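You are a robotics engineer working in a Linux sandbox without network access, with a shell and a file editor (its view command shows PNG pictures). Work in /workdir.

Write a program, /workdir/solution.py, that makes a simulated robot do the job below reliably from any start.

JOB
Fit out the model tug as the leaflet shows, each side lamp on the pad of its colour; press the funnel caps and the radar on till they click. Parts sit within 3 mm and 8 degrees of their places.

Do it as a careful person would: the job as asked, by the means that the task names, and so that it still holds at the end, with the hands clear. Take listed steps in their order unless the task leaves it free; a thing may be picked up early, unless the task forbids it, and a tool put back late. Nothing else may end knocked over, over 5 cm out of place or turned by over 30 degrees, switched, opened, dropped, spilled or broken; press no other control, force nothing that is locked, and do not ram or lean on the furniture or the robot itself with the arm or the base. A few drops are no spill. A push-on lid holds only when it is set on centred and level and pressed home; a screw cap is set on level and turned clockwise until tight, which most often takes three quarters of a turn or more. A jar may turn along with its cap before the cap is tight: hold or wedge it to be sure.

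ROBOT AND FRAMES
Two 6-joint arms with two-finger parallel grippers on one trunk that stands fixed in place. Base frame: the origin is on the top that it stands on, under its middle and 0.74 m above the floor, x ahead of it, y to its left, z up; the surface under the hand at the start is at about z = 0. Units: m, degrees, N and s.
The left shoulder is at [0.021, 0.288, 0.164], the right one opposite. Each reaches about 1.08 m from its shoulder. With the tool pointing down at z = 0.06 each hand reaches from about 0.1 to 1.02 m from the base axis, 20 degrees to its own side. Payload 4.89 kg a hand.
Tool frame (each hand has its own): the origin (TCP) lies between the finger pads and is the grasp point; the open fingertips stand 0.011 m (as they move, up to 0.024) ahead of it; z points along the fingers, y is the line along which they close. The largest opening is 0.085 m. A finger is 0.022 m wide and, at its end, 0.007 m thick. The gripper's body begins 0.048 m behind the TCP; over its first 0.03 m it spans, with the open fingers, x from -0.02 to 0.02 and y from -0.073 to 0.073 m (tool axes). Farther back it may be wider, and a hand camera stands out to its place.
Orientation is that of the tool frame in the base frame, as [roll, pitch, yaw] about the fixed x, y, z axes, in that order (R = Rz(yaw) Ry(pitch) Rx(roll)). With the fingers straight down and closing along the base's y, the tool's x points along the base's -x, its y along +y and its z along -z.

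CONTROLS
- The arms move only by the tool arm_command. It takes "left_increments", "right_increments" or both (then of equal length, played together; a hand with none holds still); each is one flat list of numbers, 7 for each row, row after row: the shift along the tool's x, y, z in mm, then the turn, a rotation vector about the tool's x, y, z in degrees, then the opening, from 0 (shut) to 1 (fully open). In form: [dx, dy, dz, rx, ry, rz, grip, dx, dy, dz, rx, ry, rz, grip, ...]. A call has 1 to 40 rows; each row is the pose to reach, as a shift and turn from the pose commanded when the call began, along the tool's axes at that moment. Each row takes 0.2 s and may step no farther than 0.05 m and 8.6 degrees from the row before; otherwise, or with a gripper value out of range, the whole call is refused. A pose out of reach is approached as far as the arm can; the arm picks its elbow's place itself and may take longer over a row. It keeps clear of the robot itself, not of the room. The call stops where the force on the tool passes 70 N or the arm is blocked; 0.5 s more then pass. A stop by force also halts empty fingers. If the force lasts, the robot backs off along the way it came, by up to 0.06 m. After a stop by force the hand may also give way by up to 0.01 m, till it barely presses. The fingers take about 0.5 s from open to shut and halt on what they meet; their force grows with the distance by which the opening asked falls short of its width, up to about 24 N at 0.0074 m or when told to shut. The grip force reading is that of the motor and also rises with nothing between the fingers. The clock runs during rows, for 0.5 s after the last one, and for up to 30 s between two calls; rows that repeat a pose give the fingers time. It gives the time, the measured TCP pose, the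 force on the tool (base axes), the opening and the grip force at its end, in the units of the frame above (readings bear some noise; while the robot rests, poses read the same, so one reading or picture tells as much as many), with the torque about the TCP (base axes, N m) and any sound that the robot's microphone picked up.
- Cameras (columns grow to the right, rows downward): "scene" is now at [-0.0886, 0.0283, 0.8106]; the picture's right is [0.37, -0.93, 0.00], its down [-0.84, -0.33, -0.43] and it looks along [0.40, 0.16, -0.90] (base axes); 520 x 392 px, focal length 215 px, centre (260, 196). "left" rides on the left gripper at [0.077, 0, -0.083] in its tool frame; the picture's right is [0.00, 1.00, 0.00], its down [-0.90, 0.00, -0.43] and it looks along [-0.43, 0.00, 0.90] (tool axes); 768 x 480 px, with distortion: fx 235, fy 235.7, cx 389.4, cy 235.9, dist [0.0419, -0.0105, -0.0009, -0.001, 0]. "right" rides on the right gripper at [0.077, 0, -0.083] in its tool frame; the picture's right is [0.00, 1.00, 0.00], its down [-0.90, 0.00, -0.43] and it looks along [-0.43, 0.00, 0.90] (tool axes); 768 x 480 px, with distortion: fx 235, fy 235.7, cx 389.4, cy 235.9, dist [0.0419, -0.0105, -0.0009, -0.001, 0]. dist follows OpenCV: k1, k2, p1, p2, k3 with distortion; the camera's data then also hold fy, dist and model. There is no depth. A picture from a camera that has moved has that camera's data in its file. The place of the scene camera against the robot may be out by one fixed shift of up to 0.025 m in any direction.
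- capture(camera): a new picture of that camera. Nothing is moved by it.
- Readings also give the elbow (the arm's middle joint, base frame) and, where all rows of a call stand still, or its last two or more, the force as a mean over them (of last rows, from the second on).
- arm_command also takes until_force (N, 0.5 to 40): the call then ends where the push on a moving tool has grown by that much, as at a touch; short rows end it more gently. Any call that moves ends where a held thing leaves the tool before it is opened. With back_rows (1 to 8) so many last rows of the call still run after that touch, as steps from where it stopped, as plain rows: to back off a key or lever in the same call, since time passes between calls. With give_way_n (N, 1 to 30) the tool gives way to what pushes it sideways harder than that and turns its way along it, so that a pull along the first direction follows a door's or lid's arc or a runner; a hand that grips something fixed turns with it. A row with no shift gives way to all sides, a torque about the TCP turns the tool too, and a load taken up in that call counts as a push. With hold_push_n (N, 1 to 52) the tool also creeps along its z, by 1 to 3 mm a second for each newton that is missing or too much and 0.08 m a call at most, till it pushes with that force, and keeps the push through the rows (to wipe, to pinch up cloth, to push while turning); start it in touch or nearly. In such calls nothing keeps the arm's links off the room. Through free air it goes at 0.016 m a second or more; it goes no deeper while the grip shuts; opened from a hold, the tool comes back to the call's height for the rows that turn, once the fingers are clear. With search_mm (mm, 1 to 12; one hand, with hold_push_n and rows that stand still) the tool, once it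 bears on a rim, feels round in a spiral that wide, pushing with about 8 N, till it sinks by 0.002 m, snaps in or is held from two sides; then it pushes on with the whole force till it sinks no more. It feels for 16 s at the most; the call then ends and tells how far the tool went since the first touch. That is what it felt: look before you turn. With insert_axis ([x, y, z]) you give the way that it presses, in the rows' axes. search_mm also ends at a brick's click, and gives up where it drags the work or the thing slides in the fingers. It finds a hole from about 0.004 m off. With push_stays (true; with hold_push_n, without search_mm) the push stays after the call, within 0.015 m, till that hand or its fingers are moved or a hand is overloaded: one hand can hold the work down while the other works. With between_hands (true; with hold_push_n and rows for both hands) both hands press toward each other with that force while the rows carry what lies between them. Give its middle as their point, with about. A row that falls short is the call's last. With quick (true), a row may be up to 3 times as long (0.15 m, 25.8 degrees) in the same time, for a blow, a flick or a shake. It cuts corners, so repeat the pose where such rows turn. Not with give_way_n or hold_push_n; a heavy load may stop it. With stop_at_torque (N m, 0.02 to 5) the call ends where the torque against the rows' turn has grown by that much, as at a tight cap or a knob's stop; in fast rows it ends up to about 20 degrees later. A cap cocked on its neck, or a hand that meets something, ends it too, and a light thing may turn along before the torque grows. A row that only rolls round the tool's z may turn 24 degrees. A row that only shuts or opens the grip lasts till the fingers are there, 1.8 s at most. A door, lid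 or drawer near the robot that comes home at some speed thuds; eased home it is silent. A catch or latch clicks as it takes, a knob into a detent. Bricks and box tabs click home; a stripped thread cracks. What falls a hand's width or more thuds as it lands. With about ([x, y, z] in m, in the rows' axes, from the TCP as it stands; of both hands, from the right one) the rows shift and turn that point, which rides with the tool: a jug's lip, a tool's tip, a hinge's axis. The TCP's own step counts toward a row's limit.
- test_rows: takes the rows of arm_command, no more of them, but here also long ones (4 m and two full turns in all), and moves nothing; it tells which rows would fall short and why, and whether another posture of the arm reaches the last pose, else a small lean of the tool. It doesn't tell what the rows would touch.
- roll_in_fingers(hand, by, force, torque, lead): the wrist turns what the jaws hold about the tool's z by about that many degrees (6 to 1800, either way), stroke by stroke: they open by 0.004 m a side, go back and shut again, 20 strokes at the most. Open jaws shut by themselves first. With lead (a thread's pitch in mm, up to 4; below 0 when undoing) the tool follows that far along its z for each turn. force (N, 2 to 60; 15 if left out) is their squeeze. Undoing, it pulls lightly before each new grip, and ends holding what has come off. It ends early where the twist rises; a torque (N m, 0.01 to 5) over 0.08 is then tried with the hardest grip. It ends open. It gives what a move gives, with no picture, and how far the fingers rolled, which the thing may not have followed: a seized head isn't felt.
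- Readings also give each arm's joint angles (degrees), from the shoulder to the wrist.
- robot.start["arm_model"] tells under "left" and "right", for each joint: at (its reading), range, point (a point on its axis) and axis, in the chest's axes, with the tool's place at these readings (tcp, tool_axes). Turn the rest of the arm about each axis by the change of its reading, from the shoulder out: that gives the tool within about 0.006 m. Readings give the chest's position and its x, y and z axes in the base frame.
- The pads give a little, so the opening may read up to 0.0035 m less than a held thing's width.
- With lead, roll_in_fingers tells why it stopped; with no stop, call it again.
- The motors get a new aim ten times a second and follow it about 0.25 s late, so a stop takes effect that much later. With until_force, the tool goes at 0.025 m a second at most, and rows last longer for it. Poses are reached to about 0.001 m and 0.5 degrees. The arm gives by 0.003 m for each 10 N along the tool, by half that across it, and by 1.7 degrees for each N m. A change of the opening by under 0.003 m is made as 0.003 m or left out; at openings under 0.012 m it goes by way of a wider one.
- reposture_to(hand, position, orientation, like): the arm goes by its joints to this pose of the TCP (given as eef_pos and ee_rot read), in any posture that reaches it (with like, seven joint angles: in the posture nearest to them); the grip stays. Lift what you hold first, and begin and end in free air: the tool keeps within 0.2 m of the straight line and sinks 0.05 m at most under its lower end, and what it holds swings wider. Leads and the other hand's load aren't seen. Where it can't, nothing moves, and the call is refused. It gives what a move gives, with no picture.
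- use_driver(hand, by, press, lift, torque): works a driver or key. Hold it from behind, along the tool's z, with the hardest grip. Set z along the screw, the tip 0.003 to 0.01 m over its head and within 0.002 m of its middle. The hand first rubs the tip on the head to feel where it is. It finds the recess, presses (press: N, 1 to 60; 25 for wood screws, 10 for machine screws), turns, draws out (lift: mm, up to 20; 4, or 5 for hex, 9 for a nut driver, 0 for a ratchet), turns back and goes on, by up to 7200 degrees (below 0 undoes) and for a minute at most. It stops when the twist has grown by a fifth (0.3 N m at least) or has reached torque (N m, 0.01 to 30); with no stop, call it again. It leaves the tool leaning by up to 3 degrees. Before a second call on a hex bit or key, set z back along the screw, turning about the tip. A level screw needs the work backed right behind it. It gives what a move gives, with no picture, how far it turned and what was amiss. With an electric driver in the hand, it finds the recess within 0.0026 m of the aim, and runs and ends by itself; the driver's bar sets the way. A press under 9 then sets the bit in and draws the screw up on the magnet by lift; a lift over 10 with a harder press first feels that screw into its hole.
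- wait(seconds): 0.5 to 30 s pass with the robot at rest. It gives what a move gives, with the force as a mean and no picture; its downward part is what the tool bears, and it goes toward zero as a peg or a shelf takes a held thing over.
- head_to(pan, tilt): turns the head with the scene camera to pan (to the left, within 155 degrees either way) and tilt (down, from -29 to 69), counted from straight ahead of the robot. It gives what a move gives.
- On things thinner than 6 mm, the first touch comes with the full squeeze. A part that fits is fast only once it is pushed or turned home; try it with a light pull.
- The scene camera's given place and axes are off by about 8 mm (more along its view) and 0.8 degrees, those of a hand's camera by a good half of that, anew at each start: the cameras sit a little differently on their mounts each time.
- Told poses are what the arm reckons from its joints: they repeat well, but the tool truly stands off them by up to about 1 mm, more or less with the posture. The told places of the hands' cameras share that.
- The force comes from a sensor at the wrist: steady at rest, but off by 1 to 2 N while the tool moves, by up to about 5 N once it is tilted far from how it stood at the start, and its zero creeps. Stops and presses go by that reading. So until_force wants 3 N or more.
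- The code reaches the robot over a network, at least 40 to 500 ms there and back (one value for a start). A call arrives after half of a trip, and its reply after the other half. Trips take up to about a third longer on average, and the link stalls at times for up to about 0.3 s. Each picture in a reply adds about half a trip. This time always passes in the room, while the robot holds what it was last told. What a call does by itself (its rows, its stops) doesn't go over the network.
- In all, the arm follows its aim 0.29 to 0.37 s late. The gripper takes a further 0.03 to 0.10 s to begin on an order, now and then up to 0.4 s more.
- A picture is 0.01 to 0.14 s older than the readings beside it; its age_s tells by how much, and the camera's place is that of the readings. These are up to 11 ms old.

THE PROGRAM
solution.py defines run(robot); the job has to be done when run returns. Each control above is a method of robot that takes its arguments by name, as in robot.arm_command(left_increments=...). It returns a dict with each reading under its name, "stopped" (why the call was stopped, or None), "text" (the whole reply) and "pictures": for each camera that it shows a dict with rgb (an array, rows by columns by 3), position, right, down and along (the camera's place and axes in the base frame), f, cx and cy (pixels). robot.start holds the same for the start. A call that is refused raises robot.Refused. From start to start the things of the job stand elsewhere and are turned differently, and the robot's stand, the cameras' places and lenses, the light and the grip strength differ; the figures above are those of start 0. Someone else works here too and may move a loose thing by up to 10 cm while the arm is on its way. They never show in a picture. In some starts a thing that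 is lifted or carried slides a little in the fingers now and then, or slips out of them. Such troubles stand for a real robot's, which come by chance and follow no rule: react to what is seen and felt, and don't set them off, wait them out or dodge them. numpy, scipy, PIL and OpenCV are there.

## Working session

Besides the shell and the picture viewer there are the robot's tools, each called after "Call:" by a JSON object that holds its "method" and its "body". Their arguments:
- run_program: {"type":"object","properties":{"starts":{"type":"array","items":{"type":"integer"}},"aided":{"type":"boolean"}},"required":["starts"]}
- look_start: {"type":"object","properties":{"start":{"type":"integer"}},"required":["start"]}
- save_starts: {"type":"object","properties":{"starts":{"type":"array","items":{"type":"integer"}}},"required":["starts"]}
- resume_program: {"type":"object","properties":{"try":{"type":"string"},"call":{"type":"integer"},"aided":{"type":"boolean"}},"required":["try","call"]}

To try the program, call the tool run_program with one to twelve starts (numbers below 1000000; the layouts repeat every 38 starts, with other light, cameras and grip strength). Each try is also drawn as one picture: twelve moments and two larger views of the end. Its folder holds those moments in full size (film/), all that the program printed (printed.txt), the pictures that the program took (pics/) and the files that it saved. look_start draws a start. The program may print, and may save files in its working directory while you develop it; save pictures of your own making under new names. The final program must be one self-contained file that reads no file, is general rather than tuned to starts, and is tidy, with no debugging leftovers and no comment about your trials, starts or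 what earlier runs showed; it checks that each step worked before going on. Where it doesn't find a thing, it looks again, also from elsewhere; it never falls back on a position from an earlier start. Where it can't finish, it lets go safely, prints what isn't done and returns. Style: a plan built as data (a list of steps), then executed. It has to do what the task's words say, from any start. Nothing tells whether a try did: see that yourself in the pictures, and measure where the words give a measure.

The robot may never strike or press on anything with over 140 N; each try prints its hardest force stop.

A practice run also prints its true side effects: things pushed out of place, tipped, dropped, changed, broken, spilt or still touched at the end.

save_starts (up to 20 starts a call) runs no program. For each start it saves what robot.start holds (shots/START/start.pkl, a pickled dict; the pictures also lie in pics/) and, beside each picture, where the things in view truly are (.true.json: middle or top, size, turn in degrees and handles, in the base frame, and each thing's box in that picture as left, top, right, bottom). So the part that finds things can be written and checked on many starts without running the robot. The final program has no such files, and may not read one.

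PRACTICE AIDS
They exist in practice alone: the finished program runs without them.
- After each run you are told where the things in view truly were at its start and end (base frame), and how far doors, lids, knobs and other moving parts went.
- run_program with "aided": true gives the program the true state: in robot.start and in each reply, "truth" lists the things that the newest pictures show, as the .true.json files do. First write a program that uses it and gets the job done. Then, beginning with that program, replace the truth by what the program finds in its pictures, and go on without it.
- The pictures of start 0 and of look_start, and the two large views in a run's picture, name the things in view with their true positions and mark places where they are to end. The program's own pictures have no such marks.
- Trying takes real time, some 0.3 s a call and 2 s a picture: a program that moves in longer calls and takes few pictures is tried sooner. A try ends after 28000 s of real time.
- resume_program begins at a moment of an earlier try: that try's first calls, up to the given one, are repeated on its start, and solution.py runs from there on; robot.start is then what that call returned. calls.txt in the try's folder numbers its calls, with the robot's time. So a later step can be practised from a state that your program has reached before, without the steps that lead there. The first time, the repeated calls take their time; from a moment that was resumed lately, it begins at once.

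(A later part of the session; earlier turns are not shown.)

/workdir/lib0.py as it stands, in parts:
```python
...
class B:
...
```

View /workdir/tmp/a.png

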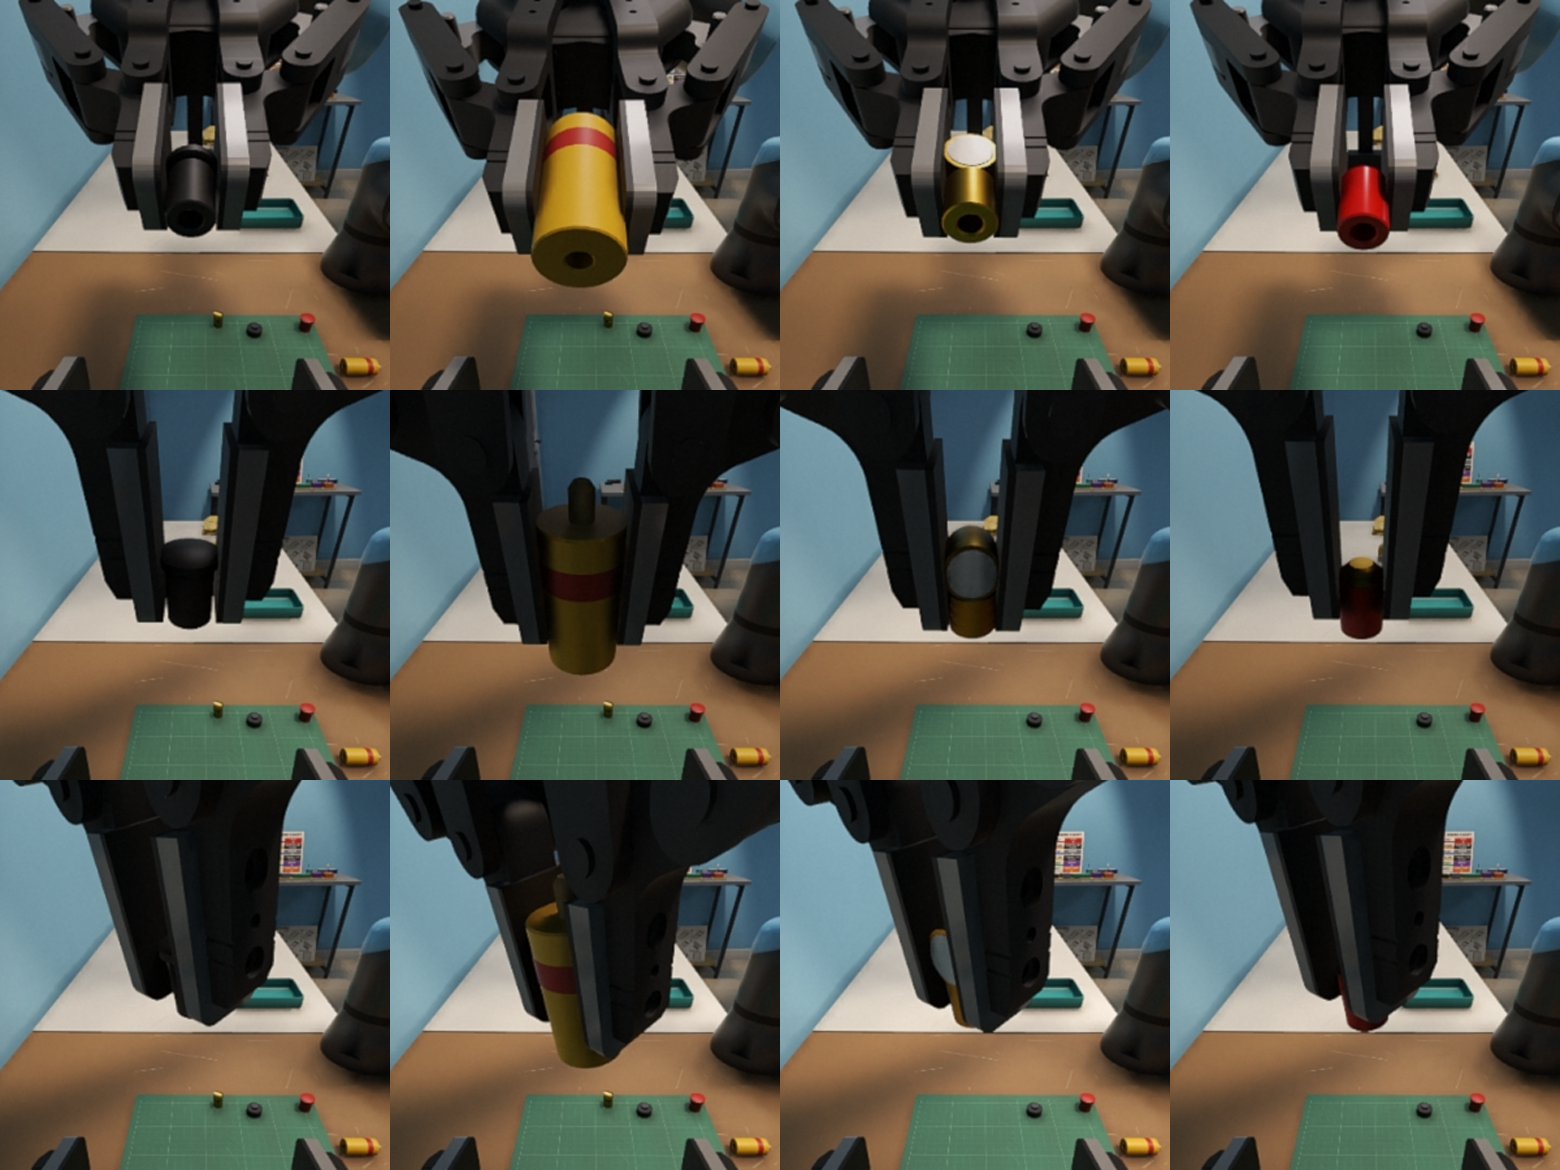

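View /workdir/tmp/b.png

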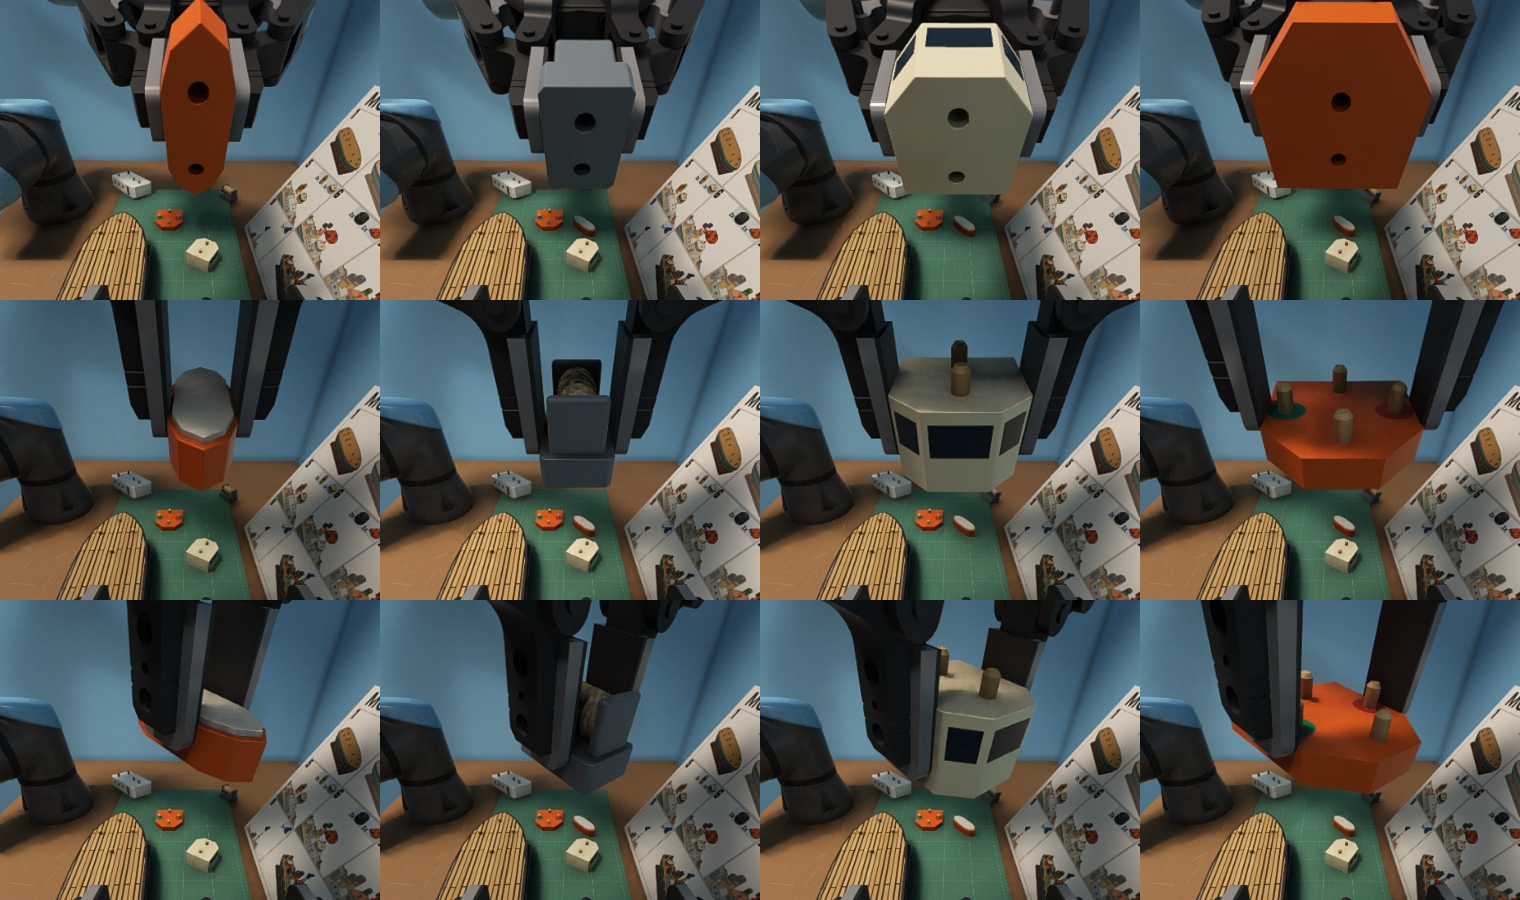

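```bash
cd /workdir; cat > tmp/room.py <<'EOF'
import pickle,cv2,numpy as np
def proj(p,P):
    d=P-p['position']; z=np.maximum(d@p['along'],1e-3); x=d@p['right']/z; y=d@p['down']/z
    return p['f']*x+p['cx'],p['f']*y+p['cy']
X,Y=np.meshgrid(np.arange(0.9,-0.3,-0.004),np.arange(0.9,-0.7,-0.004),indexing='ij'); G=np.stack([X,Y,X*0],-1)
ims=[]
for s in [0,5,7,12,14,17,24,28,37,30,6,10]:
    p=pickle.load(open(f'shots/{s}/start.pkl','rb'))['pictures']['scene']
    u,v=proj(p,G); im=cv2.remap(p['rgb'][...,::-1],u.astype('f4'),v.astype('f4'),1)
    for y in (0.7,0.6,0.5,0): cv2.line(im,(int((0.9-y)/.004),0),(int((0.9-y)/.004),300),(0,0,255),1)
    for x in (0.7,0.5,0): cv2.line(im,(0,int((0.9-x)/.004)),(400,int((0.9-x)/.004)),(0,0,255),1)
    cv2.putText(im,str(s),(5,20),0,0.7,(0,255,255),2); ims.append(im)
cv2.imwrite('tmp/a.png',np.vstack([np.hstack(ims[i*4:i*4+4]) for i in range(3)]))
EOF
python3 tmp/room.py; python3 -c "
import pickle
for s in (1,14): 
  d=pickle.load(open(f'shots/{s}/start.pkl','rb')); print(d['arm_model'])
"
```

```text
{'left': {'at': [36.57, 16.91, 0.0, 80.54, 97.46, 90.0, 36.58], 'range': [[-170.0, 170.0], [-95.0, 112.0], [0.0, 0.0], [2.0, 164.0], [-66.0, 273.0], [-170.0, 170.0], [-175.0, 175.0]], 'point': [[0.06, 0.42, 0.0], [-0.0222, 0.3092, 0.0], [-0.0222, 0.3092, 0.0], [0.1551, 0.3407, 0.4067], [0.4673, 0.1092, 0.3559], [0.3916, 0.0072, 0.3559], [0.4719, -0.0524, 0.2559]], 'axis': [[0.0, 0.0, -1.0], [0.5958, 0.8031, 0.0], [0.0, 0.0, 0.0], [0.5958, 0.8031, 0.0], [-0.5958, -0.8031, 0.0], [0.8031, -0.5958, 0.0003], [-0.0002, 0.0002, 1.0]], 'slides': [False, False, False, False, False, False, False], 'tcp': [0.472, -0.0525, 0.1139], 'tool_axes': [[-1.0, -0.0002, -0.0002], [-0.0002, 1.0, -0.0002], [0.0002, -0.0002, -1.0]]}, 'right': {'at': [-30.52,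 -25.9, 0.0, 116.04, 90.3, 89.94, -30.65], 'range': [[-170.0, 170.0], [-95.0, 112.0], [0.0, 0.0], [2.0, 164.0], [-66.0, 273.0], [-170.0, 170.0], [-175.0, 175.0]], 'point': [[0.06, -0.42, 0.0], [0.1301, -0.3011, 0.0], [0.1301, -0.3011, 0.0], [-0.0963, -0.3197, 0.3824], [0.2413, -0.5188, 0.3814], [0.3058, -0.4094, 0.3814], [0.3923, -0.4602, 0.2817]], 'axis': [[0.0, 0.0, 1.0], [0.5079, 0.8614, 0.0], [0.0, 0.0, 0.0], [0.5079, 0.8614, 0.0], [-0.5079, -0.8614, 0.0], [-0.8614, 0.5079, -0.0027], [0.0029, -0.0005, -1.0]], 'slides': [False, False, False, False, False, False, False], 'tcp': [0.3927, -0.4603, 0.1396], 'tool_axes': [[-1.0, -0.0022, -0.0029], [-0.0022, 1.0, -0.0005], [0.0029, -0.0005, -1.0]]}}
{'left': {'at': [42.77, 10.03, 0.0, 81.58, 91.53, 89.9, 42.99], 'range': [[-170.0, 170.0], [-95.0, 112.0], [0.0, 0.0], [2.0, 164.0], [-66.0, 273.0], [-170.0, 170.0], [-175.0, 175.0]], 'point': [[0.06, 0.42, 0.0], [-0.0337, 0.3187, 0.0], [-0.0337, 0.3187, 0.0], [0.1096, 0.3646, 0.4185], [0.3972, 0.0985, 0.4075], [0.311, 0.0053, 0.4075], [0.3842, -0.0626, 0.3074]], 'axis': [[0.0, 0.0, -1.0], [0.679, 0.7341, 0.0], [0.0, 0.0, 0.0], [0.679, 0.7341, 0.0], [-0.679, -0.7341, 0.0], [0.7341, -0.679, -0.0013], [0.0022, 0.0004, 1.0]], 'slides': [False, False, False, False, False, False, False], 'tcp': [0.3839, -0.0627, 0.1653], 'tool_axes': [[-1.0, -0.0038, 0.0022], [-0.0038, 1.0, -0.0004], [-0.0022, -0.0004, -1.0]]}, 'right': {'at': [-72.67, -8.69, 0.0, 101.71, 93.05, 90.08, -72.6], 'range': [[-170.0, 170.0], [-95.0, 112.0], [0.0, 0.0], [2.0, 164.0], [-66.0, 273.0], [-170.0, 170.0], [-175.0, 175.0]], 'point': [[0.06, -0.42, 0.0], [0.1917, -0.3789, 0.0], [0.1917, -0.3789, 0.0], [0.0476, -0.3566, 0.4202], [0.1642, -0.7303, 0.3995], [0.2854, -0.6925, 0.3995], [0.3151, -0.788, 0.2996]], 'axis':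 [[0.0, 0.0, 1.0], [0.9546, 0.2979, 0.0], [0.0, 0.0, 0.0], [0.9546, 0.2979, 0.0], [-0.9546, -0.2979, 0.0], [-0.2979, 0.9546, -0.0005], [-0.0011, -0.0009, -1.0]], 'slides': [False, False, False, False, False, False, False], 'tcp': [0.3149, -0.7882, 0.1575], 'tool_axes': [[-1.0, 0.0013, 0.0011], [0.0013, 1.0, -0.0009], [-0.0011, -0.0009, -1.0]]}}
```

View /workdir/tmp/a.png

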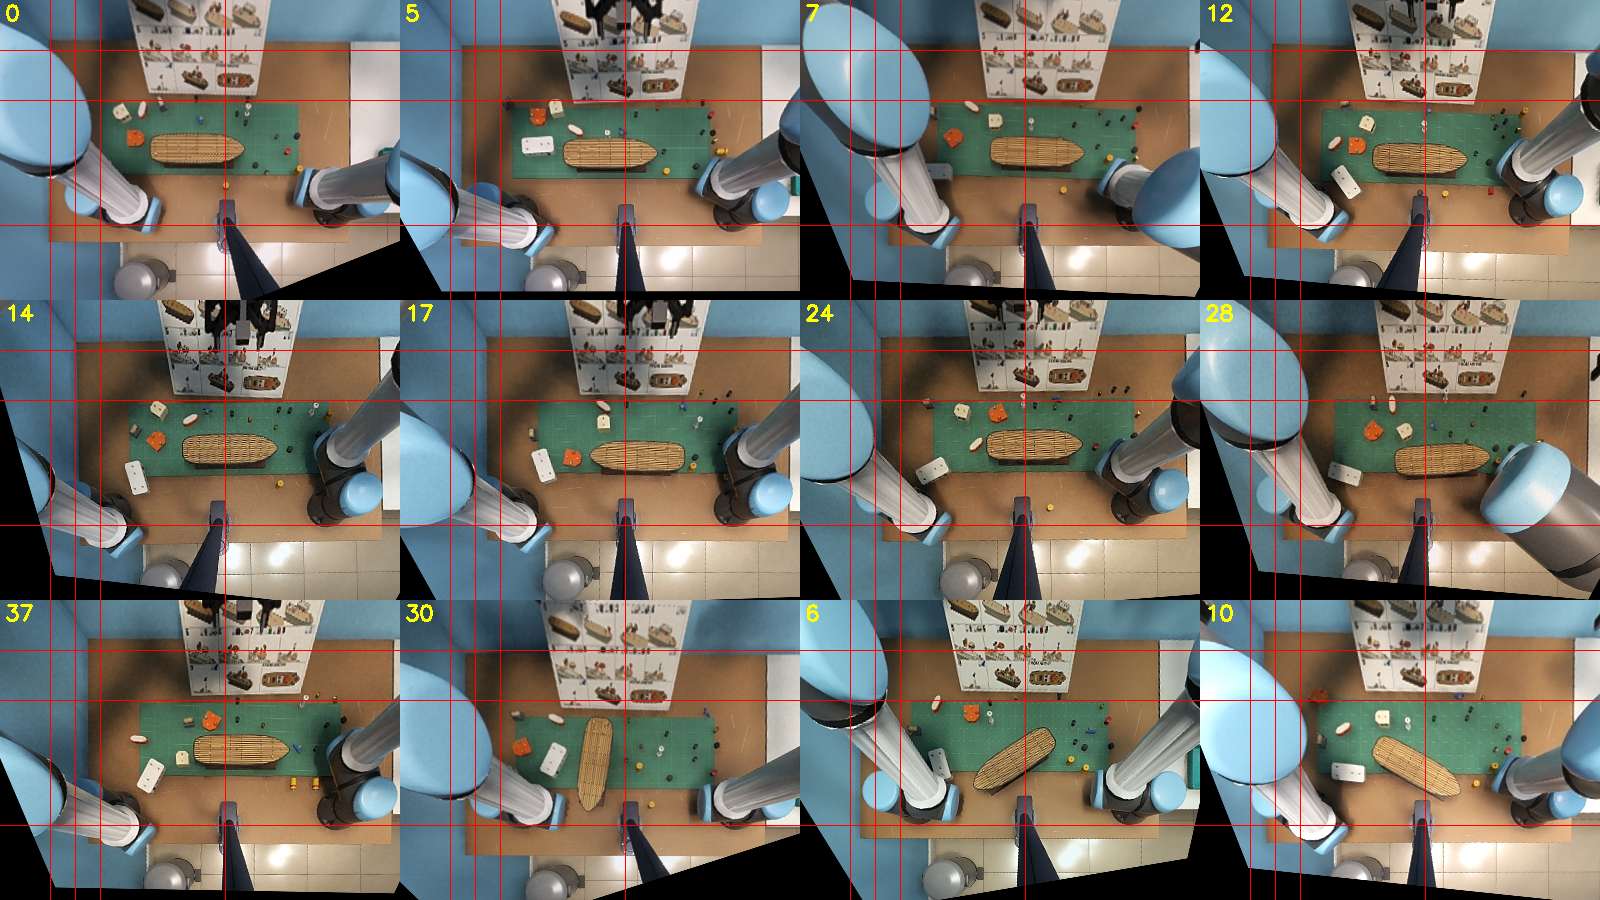

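```bash
cd /workdir; mkdir -p src; cat > src/a_base.py <<'EOF'
import itertools
from dataclasses import dataclass, field

import cv2
import numpy as np
from scipy import ndimage
from scipy.optimize import least_squares
from scipy.spatial import ConvexHull
from scipy.spatial.transform import Rotation

MM = 0.001
UP = np.array([0.0, 0.0, 1.0])


# ---------------------------------------------------------------- poses (4 x 4 matrices)

def pose(position=(0, 0, 0), rotation=np.eye(3)):
    T = np.eye(4)
    T[:3, :3], T[:3, 3] = rotation, position
    return T


def rot(axis, degrees):
    """The turn about the x, y or z axis."""
    c, s = np.cos(np.radians(degrees)), np.sin(np.radians(degrees))
    return np.array({"x": [[1, 0, 0], [0, c, -s], [0, s, c]],
                     "y": [[c, 0, s], [0, 1, 0], [-s, 0, c]],
                     "z": [[c, -s, 0], [s, c, 0], [0, 0, 1]]}[axis], float)


def turn(axis, degrees):
    return pose(rotation=rot(axis, degrees))


def inverse(T):
    return pose(-T[:3, :3].T @ T[:3, 3], T[:3, :3].T)


def apply(T, points):
    return np.asarray(points) @ T[:3, :3].T + T[:3, 3]


def shifted(T, shift):
    return pose(T[:3, 3] + shift, T[:3, :3])


def rotvec(R):
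    return Rotation.from_matrix(R).as_rotvec()


def from_rotvec(v):
    return cv2.Rodrigues(np.asarray(v, float))[0]


def unit(v):
    return v / np.maximum(np.linalg.norm(v, axis=-1, keepdims=True), 1e-12)


def angle_between(a, b):
    return np.degrees(np.arccos(np.clip(unit(a) @ unit(b), -1, 1)))


def distance(A, B):
    return np.linalg.norm(A[:3, 3] - B[:3, 3])


def heading(v):
    return np.degrees(np.arctan2(v[1], v[0]))


def wrap(degrees):
    return (degrees + 180) % 360 - 180


def between(A, B, t):
    """The pose at the fraction t of the straight way from A to B."""
    return pose((1 - t) * A[:3, 3] + t * B[:3, 3], A[:3, :3] @ from_rotvec(t * rotvec(A[:3, :3].T @ B[:3, :3])))


def tool_down(position, yaw=0.0, lean=0.0, roll=0.0):
    """A tool pose with the fingers down and the camera behind them, seen along yaw; lean swings them to the camera's side."""
    return pose(position, rot("z", yaw) @ rot("y", lean) @ rot("x", roll) @ np.diag([-1.0, 1.0, -1.0]))
EOF
cat > src/b_kin.py <<'EOF'


# ---------------------------------------------------------------- the arms' kinematics

SIDES = {"left": 1, "right": -1}
BASE_XY, SHOULDER_Z = np.array([0.06, 0.42]), 0.164
UPPER_ARM, FOREARM, WRIST_OFFSET, WRIST_LINK, HAND_LENGTH = 0.425, 0.392, 0.134, 0.1, 0.242
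JOINT_LOW = np.array([-60, -60, 12, -60, 15, -168])
JOINT_HIGH = np.array([110, 100, 160, 265, 165, 168])
PARK_JOINTS = np.array([40.0, -5.0, 35.0, 30.0, 90.0, 40.0])


def mirrored(T, side):
    """The right arm is the mirror image of the left one."""
    M = np.diag([1.0, side, 1.0, 1.0])
    return M @ T @ M


def arm_frames(q):
    """The left arm's joint centres, from the base out, and its tool pose at the joint angles q."""
    q1, q2, q3, q4, q5, q6 = np.radians(q)
    ahead, across = np.array([np.cos(q1), -np.sin(q1), 0]), np.array([np.sin(q1), np.cos(q1), 0])
    top = np.array([*BASE_XY, SHOULDER_Z])
    elbow = top + UPPER_ARM * (np.sin(q2) * ahead + np.cos(q2) * UP)
    wrist = elbow + FOREARM * (np.sin(q2 + q3) * ahead + np.cos(q2 + q3) * UP)
    pitch = q4 - q2 - q3
    link = np.cos(pitch) * ahead + np.sin(pitch) * UP
    z = np.sin(q5) * np.cross(across, link) - np.cos(q5) * across
    x = -np.cos(q6) * link + np.sin(q6) * np.cross(z, link)
    flange = wrist - WRIST_OFFSET * across + WRIST_LINK * link
    tool = pose(flange + HAND_LENGTH * z, np.c_[x, np.cross(z, x), z])
    inward = -WRIST_OFFSET * across
    return np.array([top, top + inward, elbow + inward, elbow, wrist, wrist + inward, flange]), tool


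def forward(q, side):
    return mirrored(arm_frames(q)[1], side)


def joints_for(T, side):
    """The joint angles (elbow up, wrist ahead) that give the tool pose T, or None."""
    T = mirrored(T, side)
    x, z = T[:3, 0], T[:3, 2]
    flange = T[:3, 3] - HAND_LENGTH * z - [*BASE_XY, SHOULDER_Z]
    radius = np.hypot(*flange[:2])
    if radius < WRIST_OFFSET + 0.03:
        return None
    q1 = -np.arctan2(flange[1], flange[0]) - np.arcsin(WRIST_OFFSET / radius)
    ahead, across = np.array([np.cos(q1), -np.sin(q1), 0]), np.array([np.sin(q1), np.cos(q1), 0])
    link = unit(np.cross(z, across))
    wrist = flange - WRIST_LINK * link
    out, high = wrist @ ahead, wrist[2]
    bend = (out ** 2 + high ** 2 - UPPER_ARM ** 2 - FOREARM ** 2) / (2 * UPPER_ARM * FOREARM)
    if abs(bend) > 1:
        return None
    q3 = np.arccos(bend)
    q2 = np.arctan2(out, high) - np.arctan2(FOREARM * np.sin(q3), UPPER_ARM + FOREARM * np.cos(q3))
    q = np.degrees([q1, q2, q3, q2 + q3 + np.arctan2(link[2], link @ ahead), np.arccos(-z @ across),
                    np.arctan2(x @ np.cross(z, link), -x @ link)])
    return q if np.all(q >= JOINT_LOW) and np.all(q <= JOINT_HIGH) else None
EOF
cat > tmp/t.py <<'EOF'
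exec(open('src/a_base.py').read()+open('src/b_kin.py').read())
import re
np.set_printoptions(precision=4,suppress=True,linewidth=200)
for l in open('runs/005_start5/printed.txt').read().split('\n')[:24]:
    h=l.split()[0]; a=[np.array(eval(x)) for x in re.findall(r'\[.*?\]',l)]
    T=pose(a[0],Rotation.from_euler('xyz',a[1],degrees=True).as_matrix()); q=a[2][[0,1,3,4,5,6]]
    F=forward(q,SIDES[h]); qq=joints_for(T,SIDES[h])
    print(h,(F[:3,3]-T[:3,3])*1000,np.degrees(rotvec(F[:3,:3].T@T[:3,:3])).round(2),None if qq is None else (qq-q).round(2))
print(forward(PARK_JOINTS,1))
EOF
python3 tmp/t.py
```

```text
left [-0.2569  0.1374 -0.5452] [ 0.1 -0.1  0. ] [-0.04 -0.06 -0.01  0.05 -0.07 -0.04]
left [ 0.3574 -0.0295  0.4865] [-0.03  0.04  0.06] [ 0.02  0.01  0.06  0.03  0.02 -0.04]
left [-0.0767  0.3074 -0.0481] [ 0.01 -0.01  0.03] [ 0.04  0.02 -0.02  0.01 -0.02  0.  ]
left [-0.082   0.3009 -0.3298] [ 0.05 -0.06 -0.  ] [ 0.06 -0.05 -0.01  0.04 -0.01  0.08]
left [-0.0681 -0.0773  0.1939] [-0.03 -0.02 -0.03] [0.01 0.05 0.   0.03 0.03 0.04]
left [-0.084  -0.3793  0.1555] [-0.07  0.02 -0.01] [-0.01 -0.01  0.04  0.04  0.07 -0.01]
left [0.4389 0.1612 0.2366] [0.02 0.03 0.02] [ 0.06  0.02  0.02 -0.01  0.    0.05]
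left [-0.054   0.0484 -0.2724] [-0.03 -0.04  0.08] [ 0.03 -0.01 -0.02 -0.01  0.05 -0.05]
left [-0.6307 -0.1173  0.1784] [ 0.05 -0.03 -0.03] [-0.06  0.02  0.02  0.12  0.   -0.05]
left [0.0004 0.1471 0.3684] [-0.01 -0.02 -0.03] [ 0.03  0.01  0.06  0.11 -0.    0.07]
left [0.2676 0.1885 0.1495] [0.   0.   0.06] [ 0.03  0.    0.02  0.03 -0.01 -0.02]
left [ 0.3468 -0.0715 -0.0915] [-0.03 -0.01  0.04] [ 0.   -0.06  0.03 -0.01  0.02 -0.03]
right [0.1781 0.197  0.2246] [ 0. -0. -0.] [-0.02 -0.03  0.06  0.02  0.   -0.02]
right [ 0.091  -0.005   0.5603] [0.05 0.05 0.02] [0.03 0.06 0.03 0.03 0.03 0.04]
right [ 0.1896 -0.3107  0.2718] [-0.03  0.   -0.02] [ 0.03  0.01  0.04  0.06 -0.04  0.  ]
right [ 0.2245 -0.1592  0.0318] [-0.01 -0.02 -0.01] [ 0.02 -0.02  0.02  0.02 -0.03  0.  ]
right [0.126  0.2713 0.2609] [-0.1   0.06  0.08] [-0.03  0.04 -0.01 -0.09 -0.    0.07]
right [ 0.2085 -0.3022  0.2401] [0.04 0.04 0.02] [ 0.05  0.04  0.01  0.   -0.01  0.05]
right [ 0.404  -0.1767  0.2463] [ 0.03 -0.03 -0.08] [ 0.07 -0.02  0.04  0.01  0.03 -0.02]
right [-0.2339  0.0602 -0.4303] [-0.02 -0.07  0.  ] [-0.02 -0.04 -0.01  0.03 -0.   -0.02]
right [-0.2307 -0.3514 -0.3319] [-0.01 -0.03 -0.07] [ 0.04  0.02 -0.06  0.01  0.   -0.01]
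right [ 0.1719 -0.2625 -0.1593] [ 0.04 -0.04  0.03] [ 0.07 -0.01 -0.01 -0.03  0.04  0.1 ]
right [-0.3832  0.1886  0.2457] [ 0.04  0.07 -0.01] [-0.04  0.07 -0.05 -0.08  0.01 -0.07]
right [ 0.0213 -0.0193  0.5293] [-0.02  0.09 -0.11] [-0.01  0.07  0.02  0.   -0.02 -0.11]
[[-1.      0.     -0.      0.1722]
 [ 0.      1.     -0.      0.1509]
 [ 0.     -0.     -1.      0.6849]
 [ 0.      0.      0.      1.    ]]
```

```bash
cd /workdir; cat > tmp/xlib.py <<'EOF'

import pickle,time
np.set_printoptions(precision=2,suppress=True,linewidth=200)
class X:
    def __init__(s,robot):
        s.r=robot; s.last=robot.start; s.grip={'left':1.,'right':1.}; s.shots=[]; s.cmd={h:s.pose(h) for h in SIDES}
    def pose(s,h): return pose(s.last[h+'_eef_pos'],Rotation.from_euler('xyz',s.last[h+'_ee_rot'],degrees=True).as_matrix())
    def rows(s,h,path,base):
        rows=[]
        for T in path:
            D=inverse(base)@T; rows+=[float(v) for v in [*(D[:3,3]*1000),*np.degrees(rotvec(D[:3,:3])),s.grip[h]]]
        return rows
    def play(s,h,path,track=False,**kw):
        for i in range(0,len(path),18):
            seg=path[i:i+18]
            s.last=s.r.arm_command(**{h+'_increments':s.rows(h,seg,s.cmd[h] if track else s.pose(h))},**kw); s.cmd[h]=seg[-1]
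            if s.last['stopped']: print('STOP',s.last['stopped']); s.cmd[h]=s.pose(h); break
        return s.last
    def line(s,h,T,step=0.045,hold=0,grip=None,**kw):
        if grip is not None: s.grip[h]=grip
        A=s.pose(h); n=int(max(1,np.ceil(distance(A,T)/step),np.ceil(np.degrees(np.linalg.norm(rotvec(A[:3,:3].T@T[:3,:3])))/8)))
        return s.play(h,[between(A,T,min(1,i/n)) for i in range(1,n+1+hold)],**kw)
    def q(s,h): return np.array(s.last[h+'_joint angles'])[[0,1,3,4,5,6]]
    def goto(s,h,T,hold=1,grip=None):
        if grip is not None: s.grip[h]=grip
        a=s.q(h); b=joints_for(T,SIDES[h]); assert b is not None
        for n in range(1,200):
            P=[forward(a+(b-a)*i/n,SIDES[h]) for i in range(n+1)]
            if all(distance(A,B)<0.046 and np.degrees(np.linalg.norm(rotvec(A[:3,:3].T@B[:3,:3])))<8 for A,B in zip(P,P[1:])): break
        return s.play(h,P[1:]+[T]*hold)
    def park(s,h): return s.goto(h,forward(PARK_JOINTS,SIDES[h]),hold=0)
    def snap(s,h,tag=''):
        r=s.r.capture(camera=h)
        pic=dict(r['pictures'][h]); pic['tag']=tag; pic['hand']=h; pic['truth']=r.get('truth')
        if h!='scene': T=s.pose(h); pic['tcp'],pic['R']=T[:3,3],T[:3,:3]; pic['width']=s.last[h+'_grip_width']
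        s.shots.append(pic); return r
    def save(s): pickle.dump(s.shots,open('shots.pkl','wb'))
EOF
cat src/a_base.py src/b_kin.py tmp/xlib.py > solution.py; cat >> solution.py <<'EOF'
def run(robot):
    b=X(robot); rng=np.random.default_rng(0); t0=time.time()
    for h in SIDES: b.line(h,shifted(b.pose(h),[0,0,0.45-b.pose(h)[2,3]]))
    b.park('right'); b.park('left'); b.snap('scene'); b.snap('left'); b.snap('right')
    print(b.last['text'])
    h='right'; T=tool_down([0.33,0.05,0.2],20)
    def err(tag):
        M=b.pose(h); print(tag,(M[:3,3]-b.cmd[h][:3,3])*1000,np.degrees(rotvec(M[:3,:3]@b.cmd[h][:3,:3].T)),b.last[h+'_contact_force'],b.last['clock'])
    A=b.cmd[h]; b.play(h,[between(A,T,i/16) for i in range(1,17)],track=True); err('arrive')
    for i in range(2): b.last=robot.wait(seconds=0.5); err('wait')
    for d in [(0,0,0),(0,0,0),(1,0,0),(0,1,0),(-.5,0,0),(0,-.5,0),(.3,.3,0),(0,0,-10),(0,0,-10),(0,0,-10),(0,0,30),(30,0,0),(-30,0,0),(0,30,0),(0,-30,0),(0,0,-40),(0,0,40)]:
        b.play(h,[shifted(b.cmd[h],np.array(d)*MM)],track=True); err(str(d))
    print('time',time.time()-t0); t0=time.time()
    b.goto(h,tool_down([0.36,-0.15,0.3]))
    out=[]; P0=b.pose(h)
    while len(out)<400:
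        if len(out)%2: r=rng.uniform(0.12,0.32); a=np.radians(rng.uniform(-20,80)); p=[0.06+r*np.cos(a),-0.42+r*np.sin(a),rng.uniform(0.02,0.15)]
        else: p=[rng.uniform(0.03,0.25),rng.uniform(-0.2,0.52),rng.uniform(0.02,0.15)]
        T=tool_down(p,rng.uniform(-180,180),rng.uniform(-45,45)*(rng.random()<.7))
        q=joints_for(T,-1)
        if q is None: continue
        q0=b.q(h); qv=q.copy(); via=shifted(T,[0.1,0,0.12])
        path=[forward(q0+(q-q0)*i/4,-1) for i in range(1,5)]
        for k in range(3): path[k][:3,3]+=[0.06,0,0.05]
        try: t=robot.test_rows(right_increments=b.rows(h,path,P0))['text']
        except robot.Refused as e: t='refused '+str(e)
        out.append((T,q,t))
    print('time',time.time()-t0)
    pickle.dump(out,open('probe.pkl','wb')); b.save()
EOF
```

```text
(no output)
```

Call:
{"method": "run_program", "body": {"starts": [14], "aided": true}}

```text
start 14: the program ran to its end; ended at 117 s after 429 calls; force stops 0; side effects: none; picture: runs/007_start14/film.png
truly, at the start (base frame, m): tug hull middle [0.265, -0.045, 0.046], turned -90.0 degrees; deckhouse middle [0.182, 0.31, 0.025], turned 13.0 degrees; wheelhouse middle [0.439, 0.224, 0.027], turned 55.0 degrees; funnel middle [0.149, -0.232, 0.024], turned 162.0 degrees; funnel middle [0.409, -0.422, 0.032], turned -167.0 degrees; wheelhouse roof middle [0.33, 0.233, 0.019], turned -44.0 degrees; mast middle [0.422, -0.36, 0.039], turned 7.0 degrees; searchlight middle [0.23, -0.434, 0.021], turned -131.0 degrees; red side lamp middle [0.402, -0.124, 0.018], turned -74.0 degrees; green side lamp middle [0.371, -0.223, 0.018], turned -54.0 degrees; towing winch middle [0.366, 0.316, 0.024], turned -122.0 degrees; work boat middle [0.404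, 0.104, 0.017], turned -152.0 degrees; capstan middle [0.278, -0.392, 0.021], turned -176.0 degrees; bollard middle [0.425, -0.056, 0.018], turned 162.0 degrees; bollard middle [0.341, -0.386, 0.018], turned 144.0 degrees; bollard middle [0.437, -0.236, 0.018], turned -102.0 degrees
truly, at the end (base frame, m): tug hull middle [0.265, -0.045, 0.046], turned -90.0 degrees; deckhouse middle [0.182, 0.31, 0.025], turned 13.0 degrees; wheelhouse middle [0.439, 0.224, 0.027], turned 55.0 degrees; funnel middle [0.149, -0.232, 0.024], turned 162.0 degrees; funnel middle [0.409, -0.422, 0.032], turned -167.0 degrees; wheelhouse roof middle [0.33, 0.233, 0.019], turned -44.0 degrees; mast middle [0.422, -0.36, 0.039], turned 7.0 degrees; searchlight middle [0.23, -0.434, 0.021], turned -131.0 degrees; red side lamp middle [0.402, -0.124, 0.018], turned -74.0 degrees; green side lamp middle [0.371, -0.223, 0.018], turned -54.0 degrees; towing winch middle [0.366, 0.316, 0.024], turned -122.0 degrees; work boat middle [0.404, 0.104, 0.017], turned -152.0 degrees; capstan middle [0.278, -0.392, 0.021], turned -176.0 degrees; bollard middle [0.425, -0.056, 0.018], turned 162.0 degrees; bollard middle [0.341, -0.386, 0.018], turned 144.0 degrees; bollard middle [0.437, -0.236, 0.018], turned -102.0 degrees
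clock: 11.7
left_eef_pos: [0.1724, 0.1512, 0.6848]
left_ee_rot: [-179.8, 0.0, -179.7]
left_contact_force: [-0.1, 0.0, 0.2]
left_torque: [0.01, 0.0, 0.0]
left_grip_width: 0.0852
left_grip_force: 0.1
left_joint angles: [39.8, -5.2, 0.0, 35.2, 30.2, 89.9, 40.1]
left_elbow: [0.026, 0.4391, 0.587]
right_eef_pos: [0.1723, -0.1514, 0.6857]
right_ee_rot: [179.5, -0.2, 179.9]
right_contact_force: [-0.2, -0.4, 0.4]
right_torque: [0.06, -0.03, 0.01]
right_grip_width: 0.0852
right_grip_force: 0.1
right_joint angles: [39.4, -5.2, 0.0, 35.0, 30.0, 89.5, 39.5]
right_elbow: [0.0261, -0.4391, 0.5872]
left joints allow a turn about the tool's z of: [210.0, -130.0]
chest position: [-0.0, -0.0003, 0.1639]
chest axes: [[1.0, 0.0001, 0.0], [-0.0001, 1.0, 0.0], [0.0, 0.0, 1.0]]
head pan, tilt: [-6.4, 65.8]
arrive [-1.9  2.4  2.1] [0.44 0.27 0.2 ] [0.3, -0.6, 0.0] 16.6
wait [-2.2  2.7  1.2] [0.56 0.21 0.2 ] [0.2, -0.4, 0.1] 17.8
wait [-2.2  2.7  1.2] [0.56 0.21 0.2 ] [0.3, -0.3, 0.1] 19.0
(0, 0, 0) [-2.2  2.7  1.2] [0.56 0.21 0.2 ] [0.3, -0.4, 0.1] 20.1
(0, 0, 0) [-2.2  2.7  1.2] [0.56 0.21 0.2 ] [0.1, -0.1, 0.0] 21.2
(1, 0, 0) [-2.   2.4  1.2] [0.56 0.21 0.2 ] [0.0, -0.5, -0.1] 22.3
(0, 1, 0) [-1.9  2.6  1.3] [0.56 0.21 0.2 ] [-0.1, -0.7, 0.1] 23.4
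(-0.5, 0, 0) [-1.4  2.6  1.3] [0.56 0.21 0.2 ] [0.1, -0.5, 0.1] 24.5
(0, -0.5, 0) [-1.4  3.1  1.3] [0.56 0.21 0.2 ] [0.0, -0.4, 0.3] 25.6
(0.3, 0.3, 0) [-1.7  2.8  1.3] [0.56 0.21 0.2 ] [0.0, -0.5, 0.5] 26.7
(0, 0, -10) [-1.6  2.5  1.8] [0.56 0.21 0.2 ] [0.0, -0.2, 0.3] 27.8
(0, 0, -10) [-1.5  2.9  1.7] [0.56 0.21 0.2 ] [0.1, -0.4, 0.2] 28.9
(0, 0, -10) [-1.8  2.7  1.9] [0.56 0.21 0.2 ] [-0.2, -0.3, 0.2] 29.9
(0, 0, 30) [-2.   2.3  1.4] [0.56 0.21 0.2 ] [-0.4, -0.4, -0.4] 31.0
(30, 0, 0) [-2.2  3.   1.4] [0.53 0.3  0.2 ] [-0.3, -0.7, 0.0] 32.1
(-30, 0, 0) [-1.8  2.4  1.5] [0.6  0.11 0.2 ] [-0.5, -0.3, -0.4] 33.2
(0, 30, 0) [-2.1  3.2  1.4] [0.34 0.23 0.2 ] [0.1, -0.5, 0.0] 34.3
(0, -30, 0) [-2.3  3.4  1.4] [0.56 0.21 0.2 ] [-0.3, -0.8, 0.2] 35.4
(0, 0, -40) [-2.4  2.6  2. ] [0.34 0.23 0.2 ] [-0.3, -1.0, -0.2] 36.5
(0, 0, 40) [-2.3  2.7  1.2] [0.47 0.17 0.2 ] [-0.2, 0.0, -0.3] 37.6
time 22.214099884033203
time 96.60805654525757
```

```bash
cd /workdir; d=$(ls -d runs/* | tail -1); tail -n 24 $d/printed.txt; python3 -c "
import pickle,re,collections,cv2,numpy as np
o=pickle.load(open('$d/probe.pkl','rb'))
print(collections.Counter(re.sub(r'-?[0-9]+\.[0-9]+','',t)[:150] for T,q,t in o).most_common(14))
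S=pickle.load(open('$d/shots.pkl','rb'))
cv2.imwrite('tmp/a.png',np.hstack([cv2.resize(S[0]['rgb'],(637,480)),S[1]['rgb']])[...,::-1])
"
```

```text
chest axes: [[1.0, 0.0001, 0.0], [-0.0001, 1.0, 0.0], [0.0, 0.0, 1.0]]
head pan, tilt: [-6.4, 65.8]
arrive [-1.9  2.4  2.1] [0.44 0.27 0.2 ] [0.3, -0.6, 0.0] 16.6
wait [-2.2  2.7  1.2] [0.56 0.21 0.2 ] [0.2, -0.4, 0.1] 17.8
wait [-2.2  2.7  1.2] [0.56 0.21 0.2 ] [0.3, -0.3, 0.1] 19.0
(0, 0, 0) [-2.2  2.7  1.2] [0.56 0.21 0.2 ] [0.3, -0.4, 0.1] 20.1
(0, 0, 0) [-2.2  2.7  1.2] [0.56 0.21 0.2 ] [0.1, -0.1, 0.0] 21.2
(1, 0, 0) [-2.   2.4  1.2] [0.56 0.21 0.2 ] [0.0, -0.5, -0.1] 22.3
(0, 1, 0) [-1.9  2.6  1.3] [0.56 0.21 0.2 ] [-0.1, -0.7, 0.1] 23.4
(-0.5, 0, 0) [-1.4  2.6  1.3] [0.56 0.21 0.2 ] [0.1, -0.5, 0.1] 24.5
(0, -0.5, 0) [-1.4  3.1  1.3] [0.56 0.21 0.2 ] [0.0, -0.4, 0.3] 25.6
(0.3, 0.3, 0) [-1.7  2.8  1.3] [0.56 0.21 0.2 ] [0.0, -0.5, 0.5] 26.7
(0, 0, -10) [-1.6  2.5  1.8] [0.56 0.21 0.2 ] [0.0, -0.2, 0.3] 27.8
(0, 0, -10) [-1.5  2.9  1.7] [0.56 0.21 0.2 ] [0.1, -0.4, 0.2] 28.9
(0, 0, -10) [-1.8  2.7  1.9] [0.56 0.21 0.2 ] [-0.2, -0.3, 0.2] 29.9
(0, 0, 30) [-2.   2.3  1.4] [0.56 0.21 0.2 ] [-0.4, -0.4, -0.4] 31.0
(30, 0, 0) [-2.2  3.   1.4] [0.53 0.3  0.2 ] [-0.3, -0.7, 0.0] 32.1
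(-30, 0, 0) [-1.8  2.4  1.5] [0.6  0.11 0.2 ] [-0.5, -0.3, -0.4] 33.2
(0, 30, 0) [-2.1  3.2  1.4] [0.34 0.23 0.2 ] [0.1, -0.5, 0.0] 34.3
(0, -30, 0) [-2.3  3.4  1.4] [0.56 0.21 0.2 ] [-0.3, -0.8, 0.2] 35.4
(0, 0, -40) [-2.4  2.6  2. ] [0.34 0.23 0.2 ] [-0.3, -1.0, -0.2] 36.5
(0, 0, 40) [-2.3  2.7  1.2] [0.47 0.17 0.2 ] [-0.2, 0.0, -0.3] 37.6
time 22.214099884033203
time 96.60805654525757
[('every row is in reach', 256), ("right hand would fall short: row 4 (row 4: the arm would meet the robot's body; short by  m and  degrees; no clear posture reaches the last pose from ", 58), ('right hand would fall short: row 4 (row 4: the arm would meet the other arm; short by  m and  degrees; no clear posture reaches the last pose from her', 47), ('right hand would fall short: row 4 (row 4: joint 6 at its end (1 is at the shoulder); short by  m and  degrees; another posture of the arm reaches the', 28), ('right hand would fall short: row 4 (row 4: joint 6 at its end (1 is at the shoulder); short by  m and  degrees; no clear posture reaches the last pose', 6), ('right hand would fall short: row 3, 4 (row 3: joint 6 at its end (1 is at the shoulder); short by  m and  degrees; no clear posture reaches the last p', 3), ('right hand would fall short: row 4 (row 4: joint 3, 6 at its end (1 is at the shoulder); short by  m and  degrees; another posture of the arm reaches ', 1), ("right hand would fall short: row 4 (row 4: the arm would meet the robot's body; short by  m and  degrees; another posture of the arm reaches the last ", 1)]
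```

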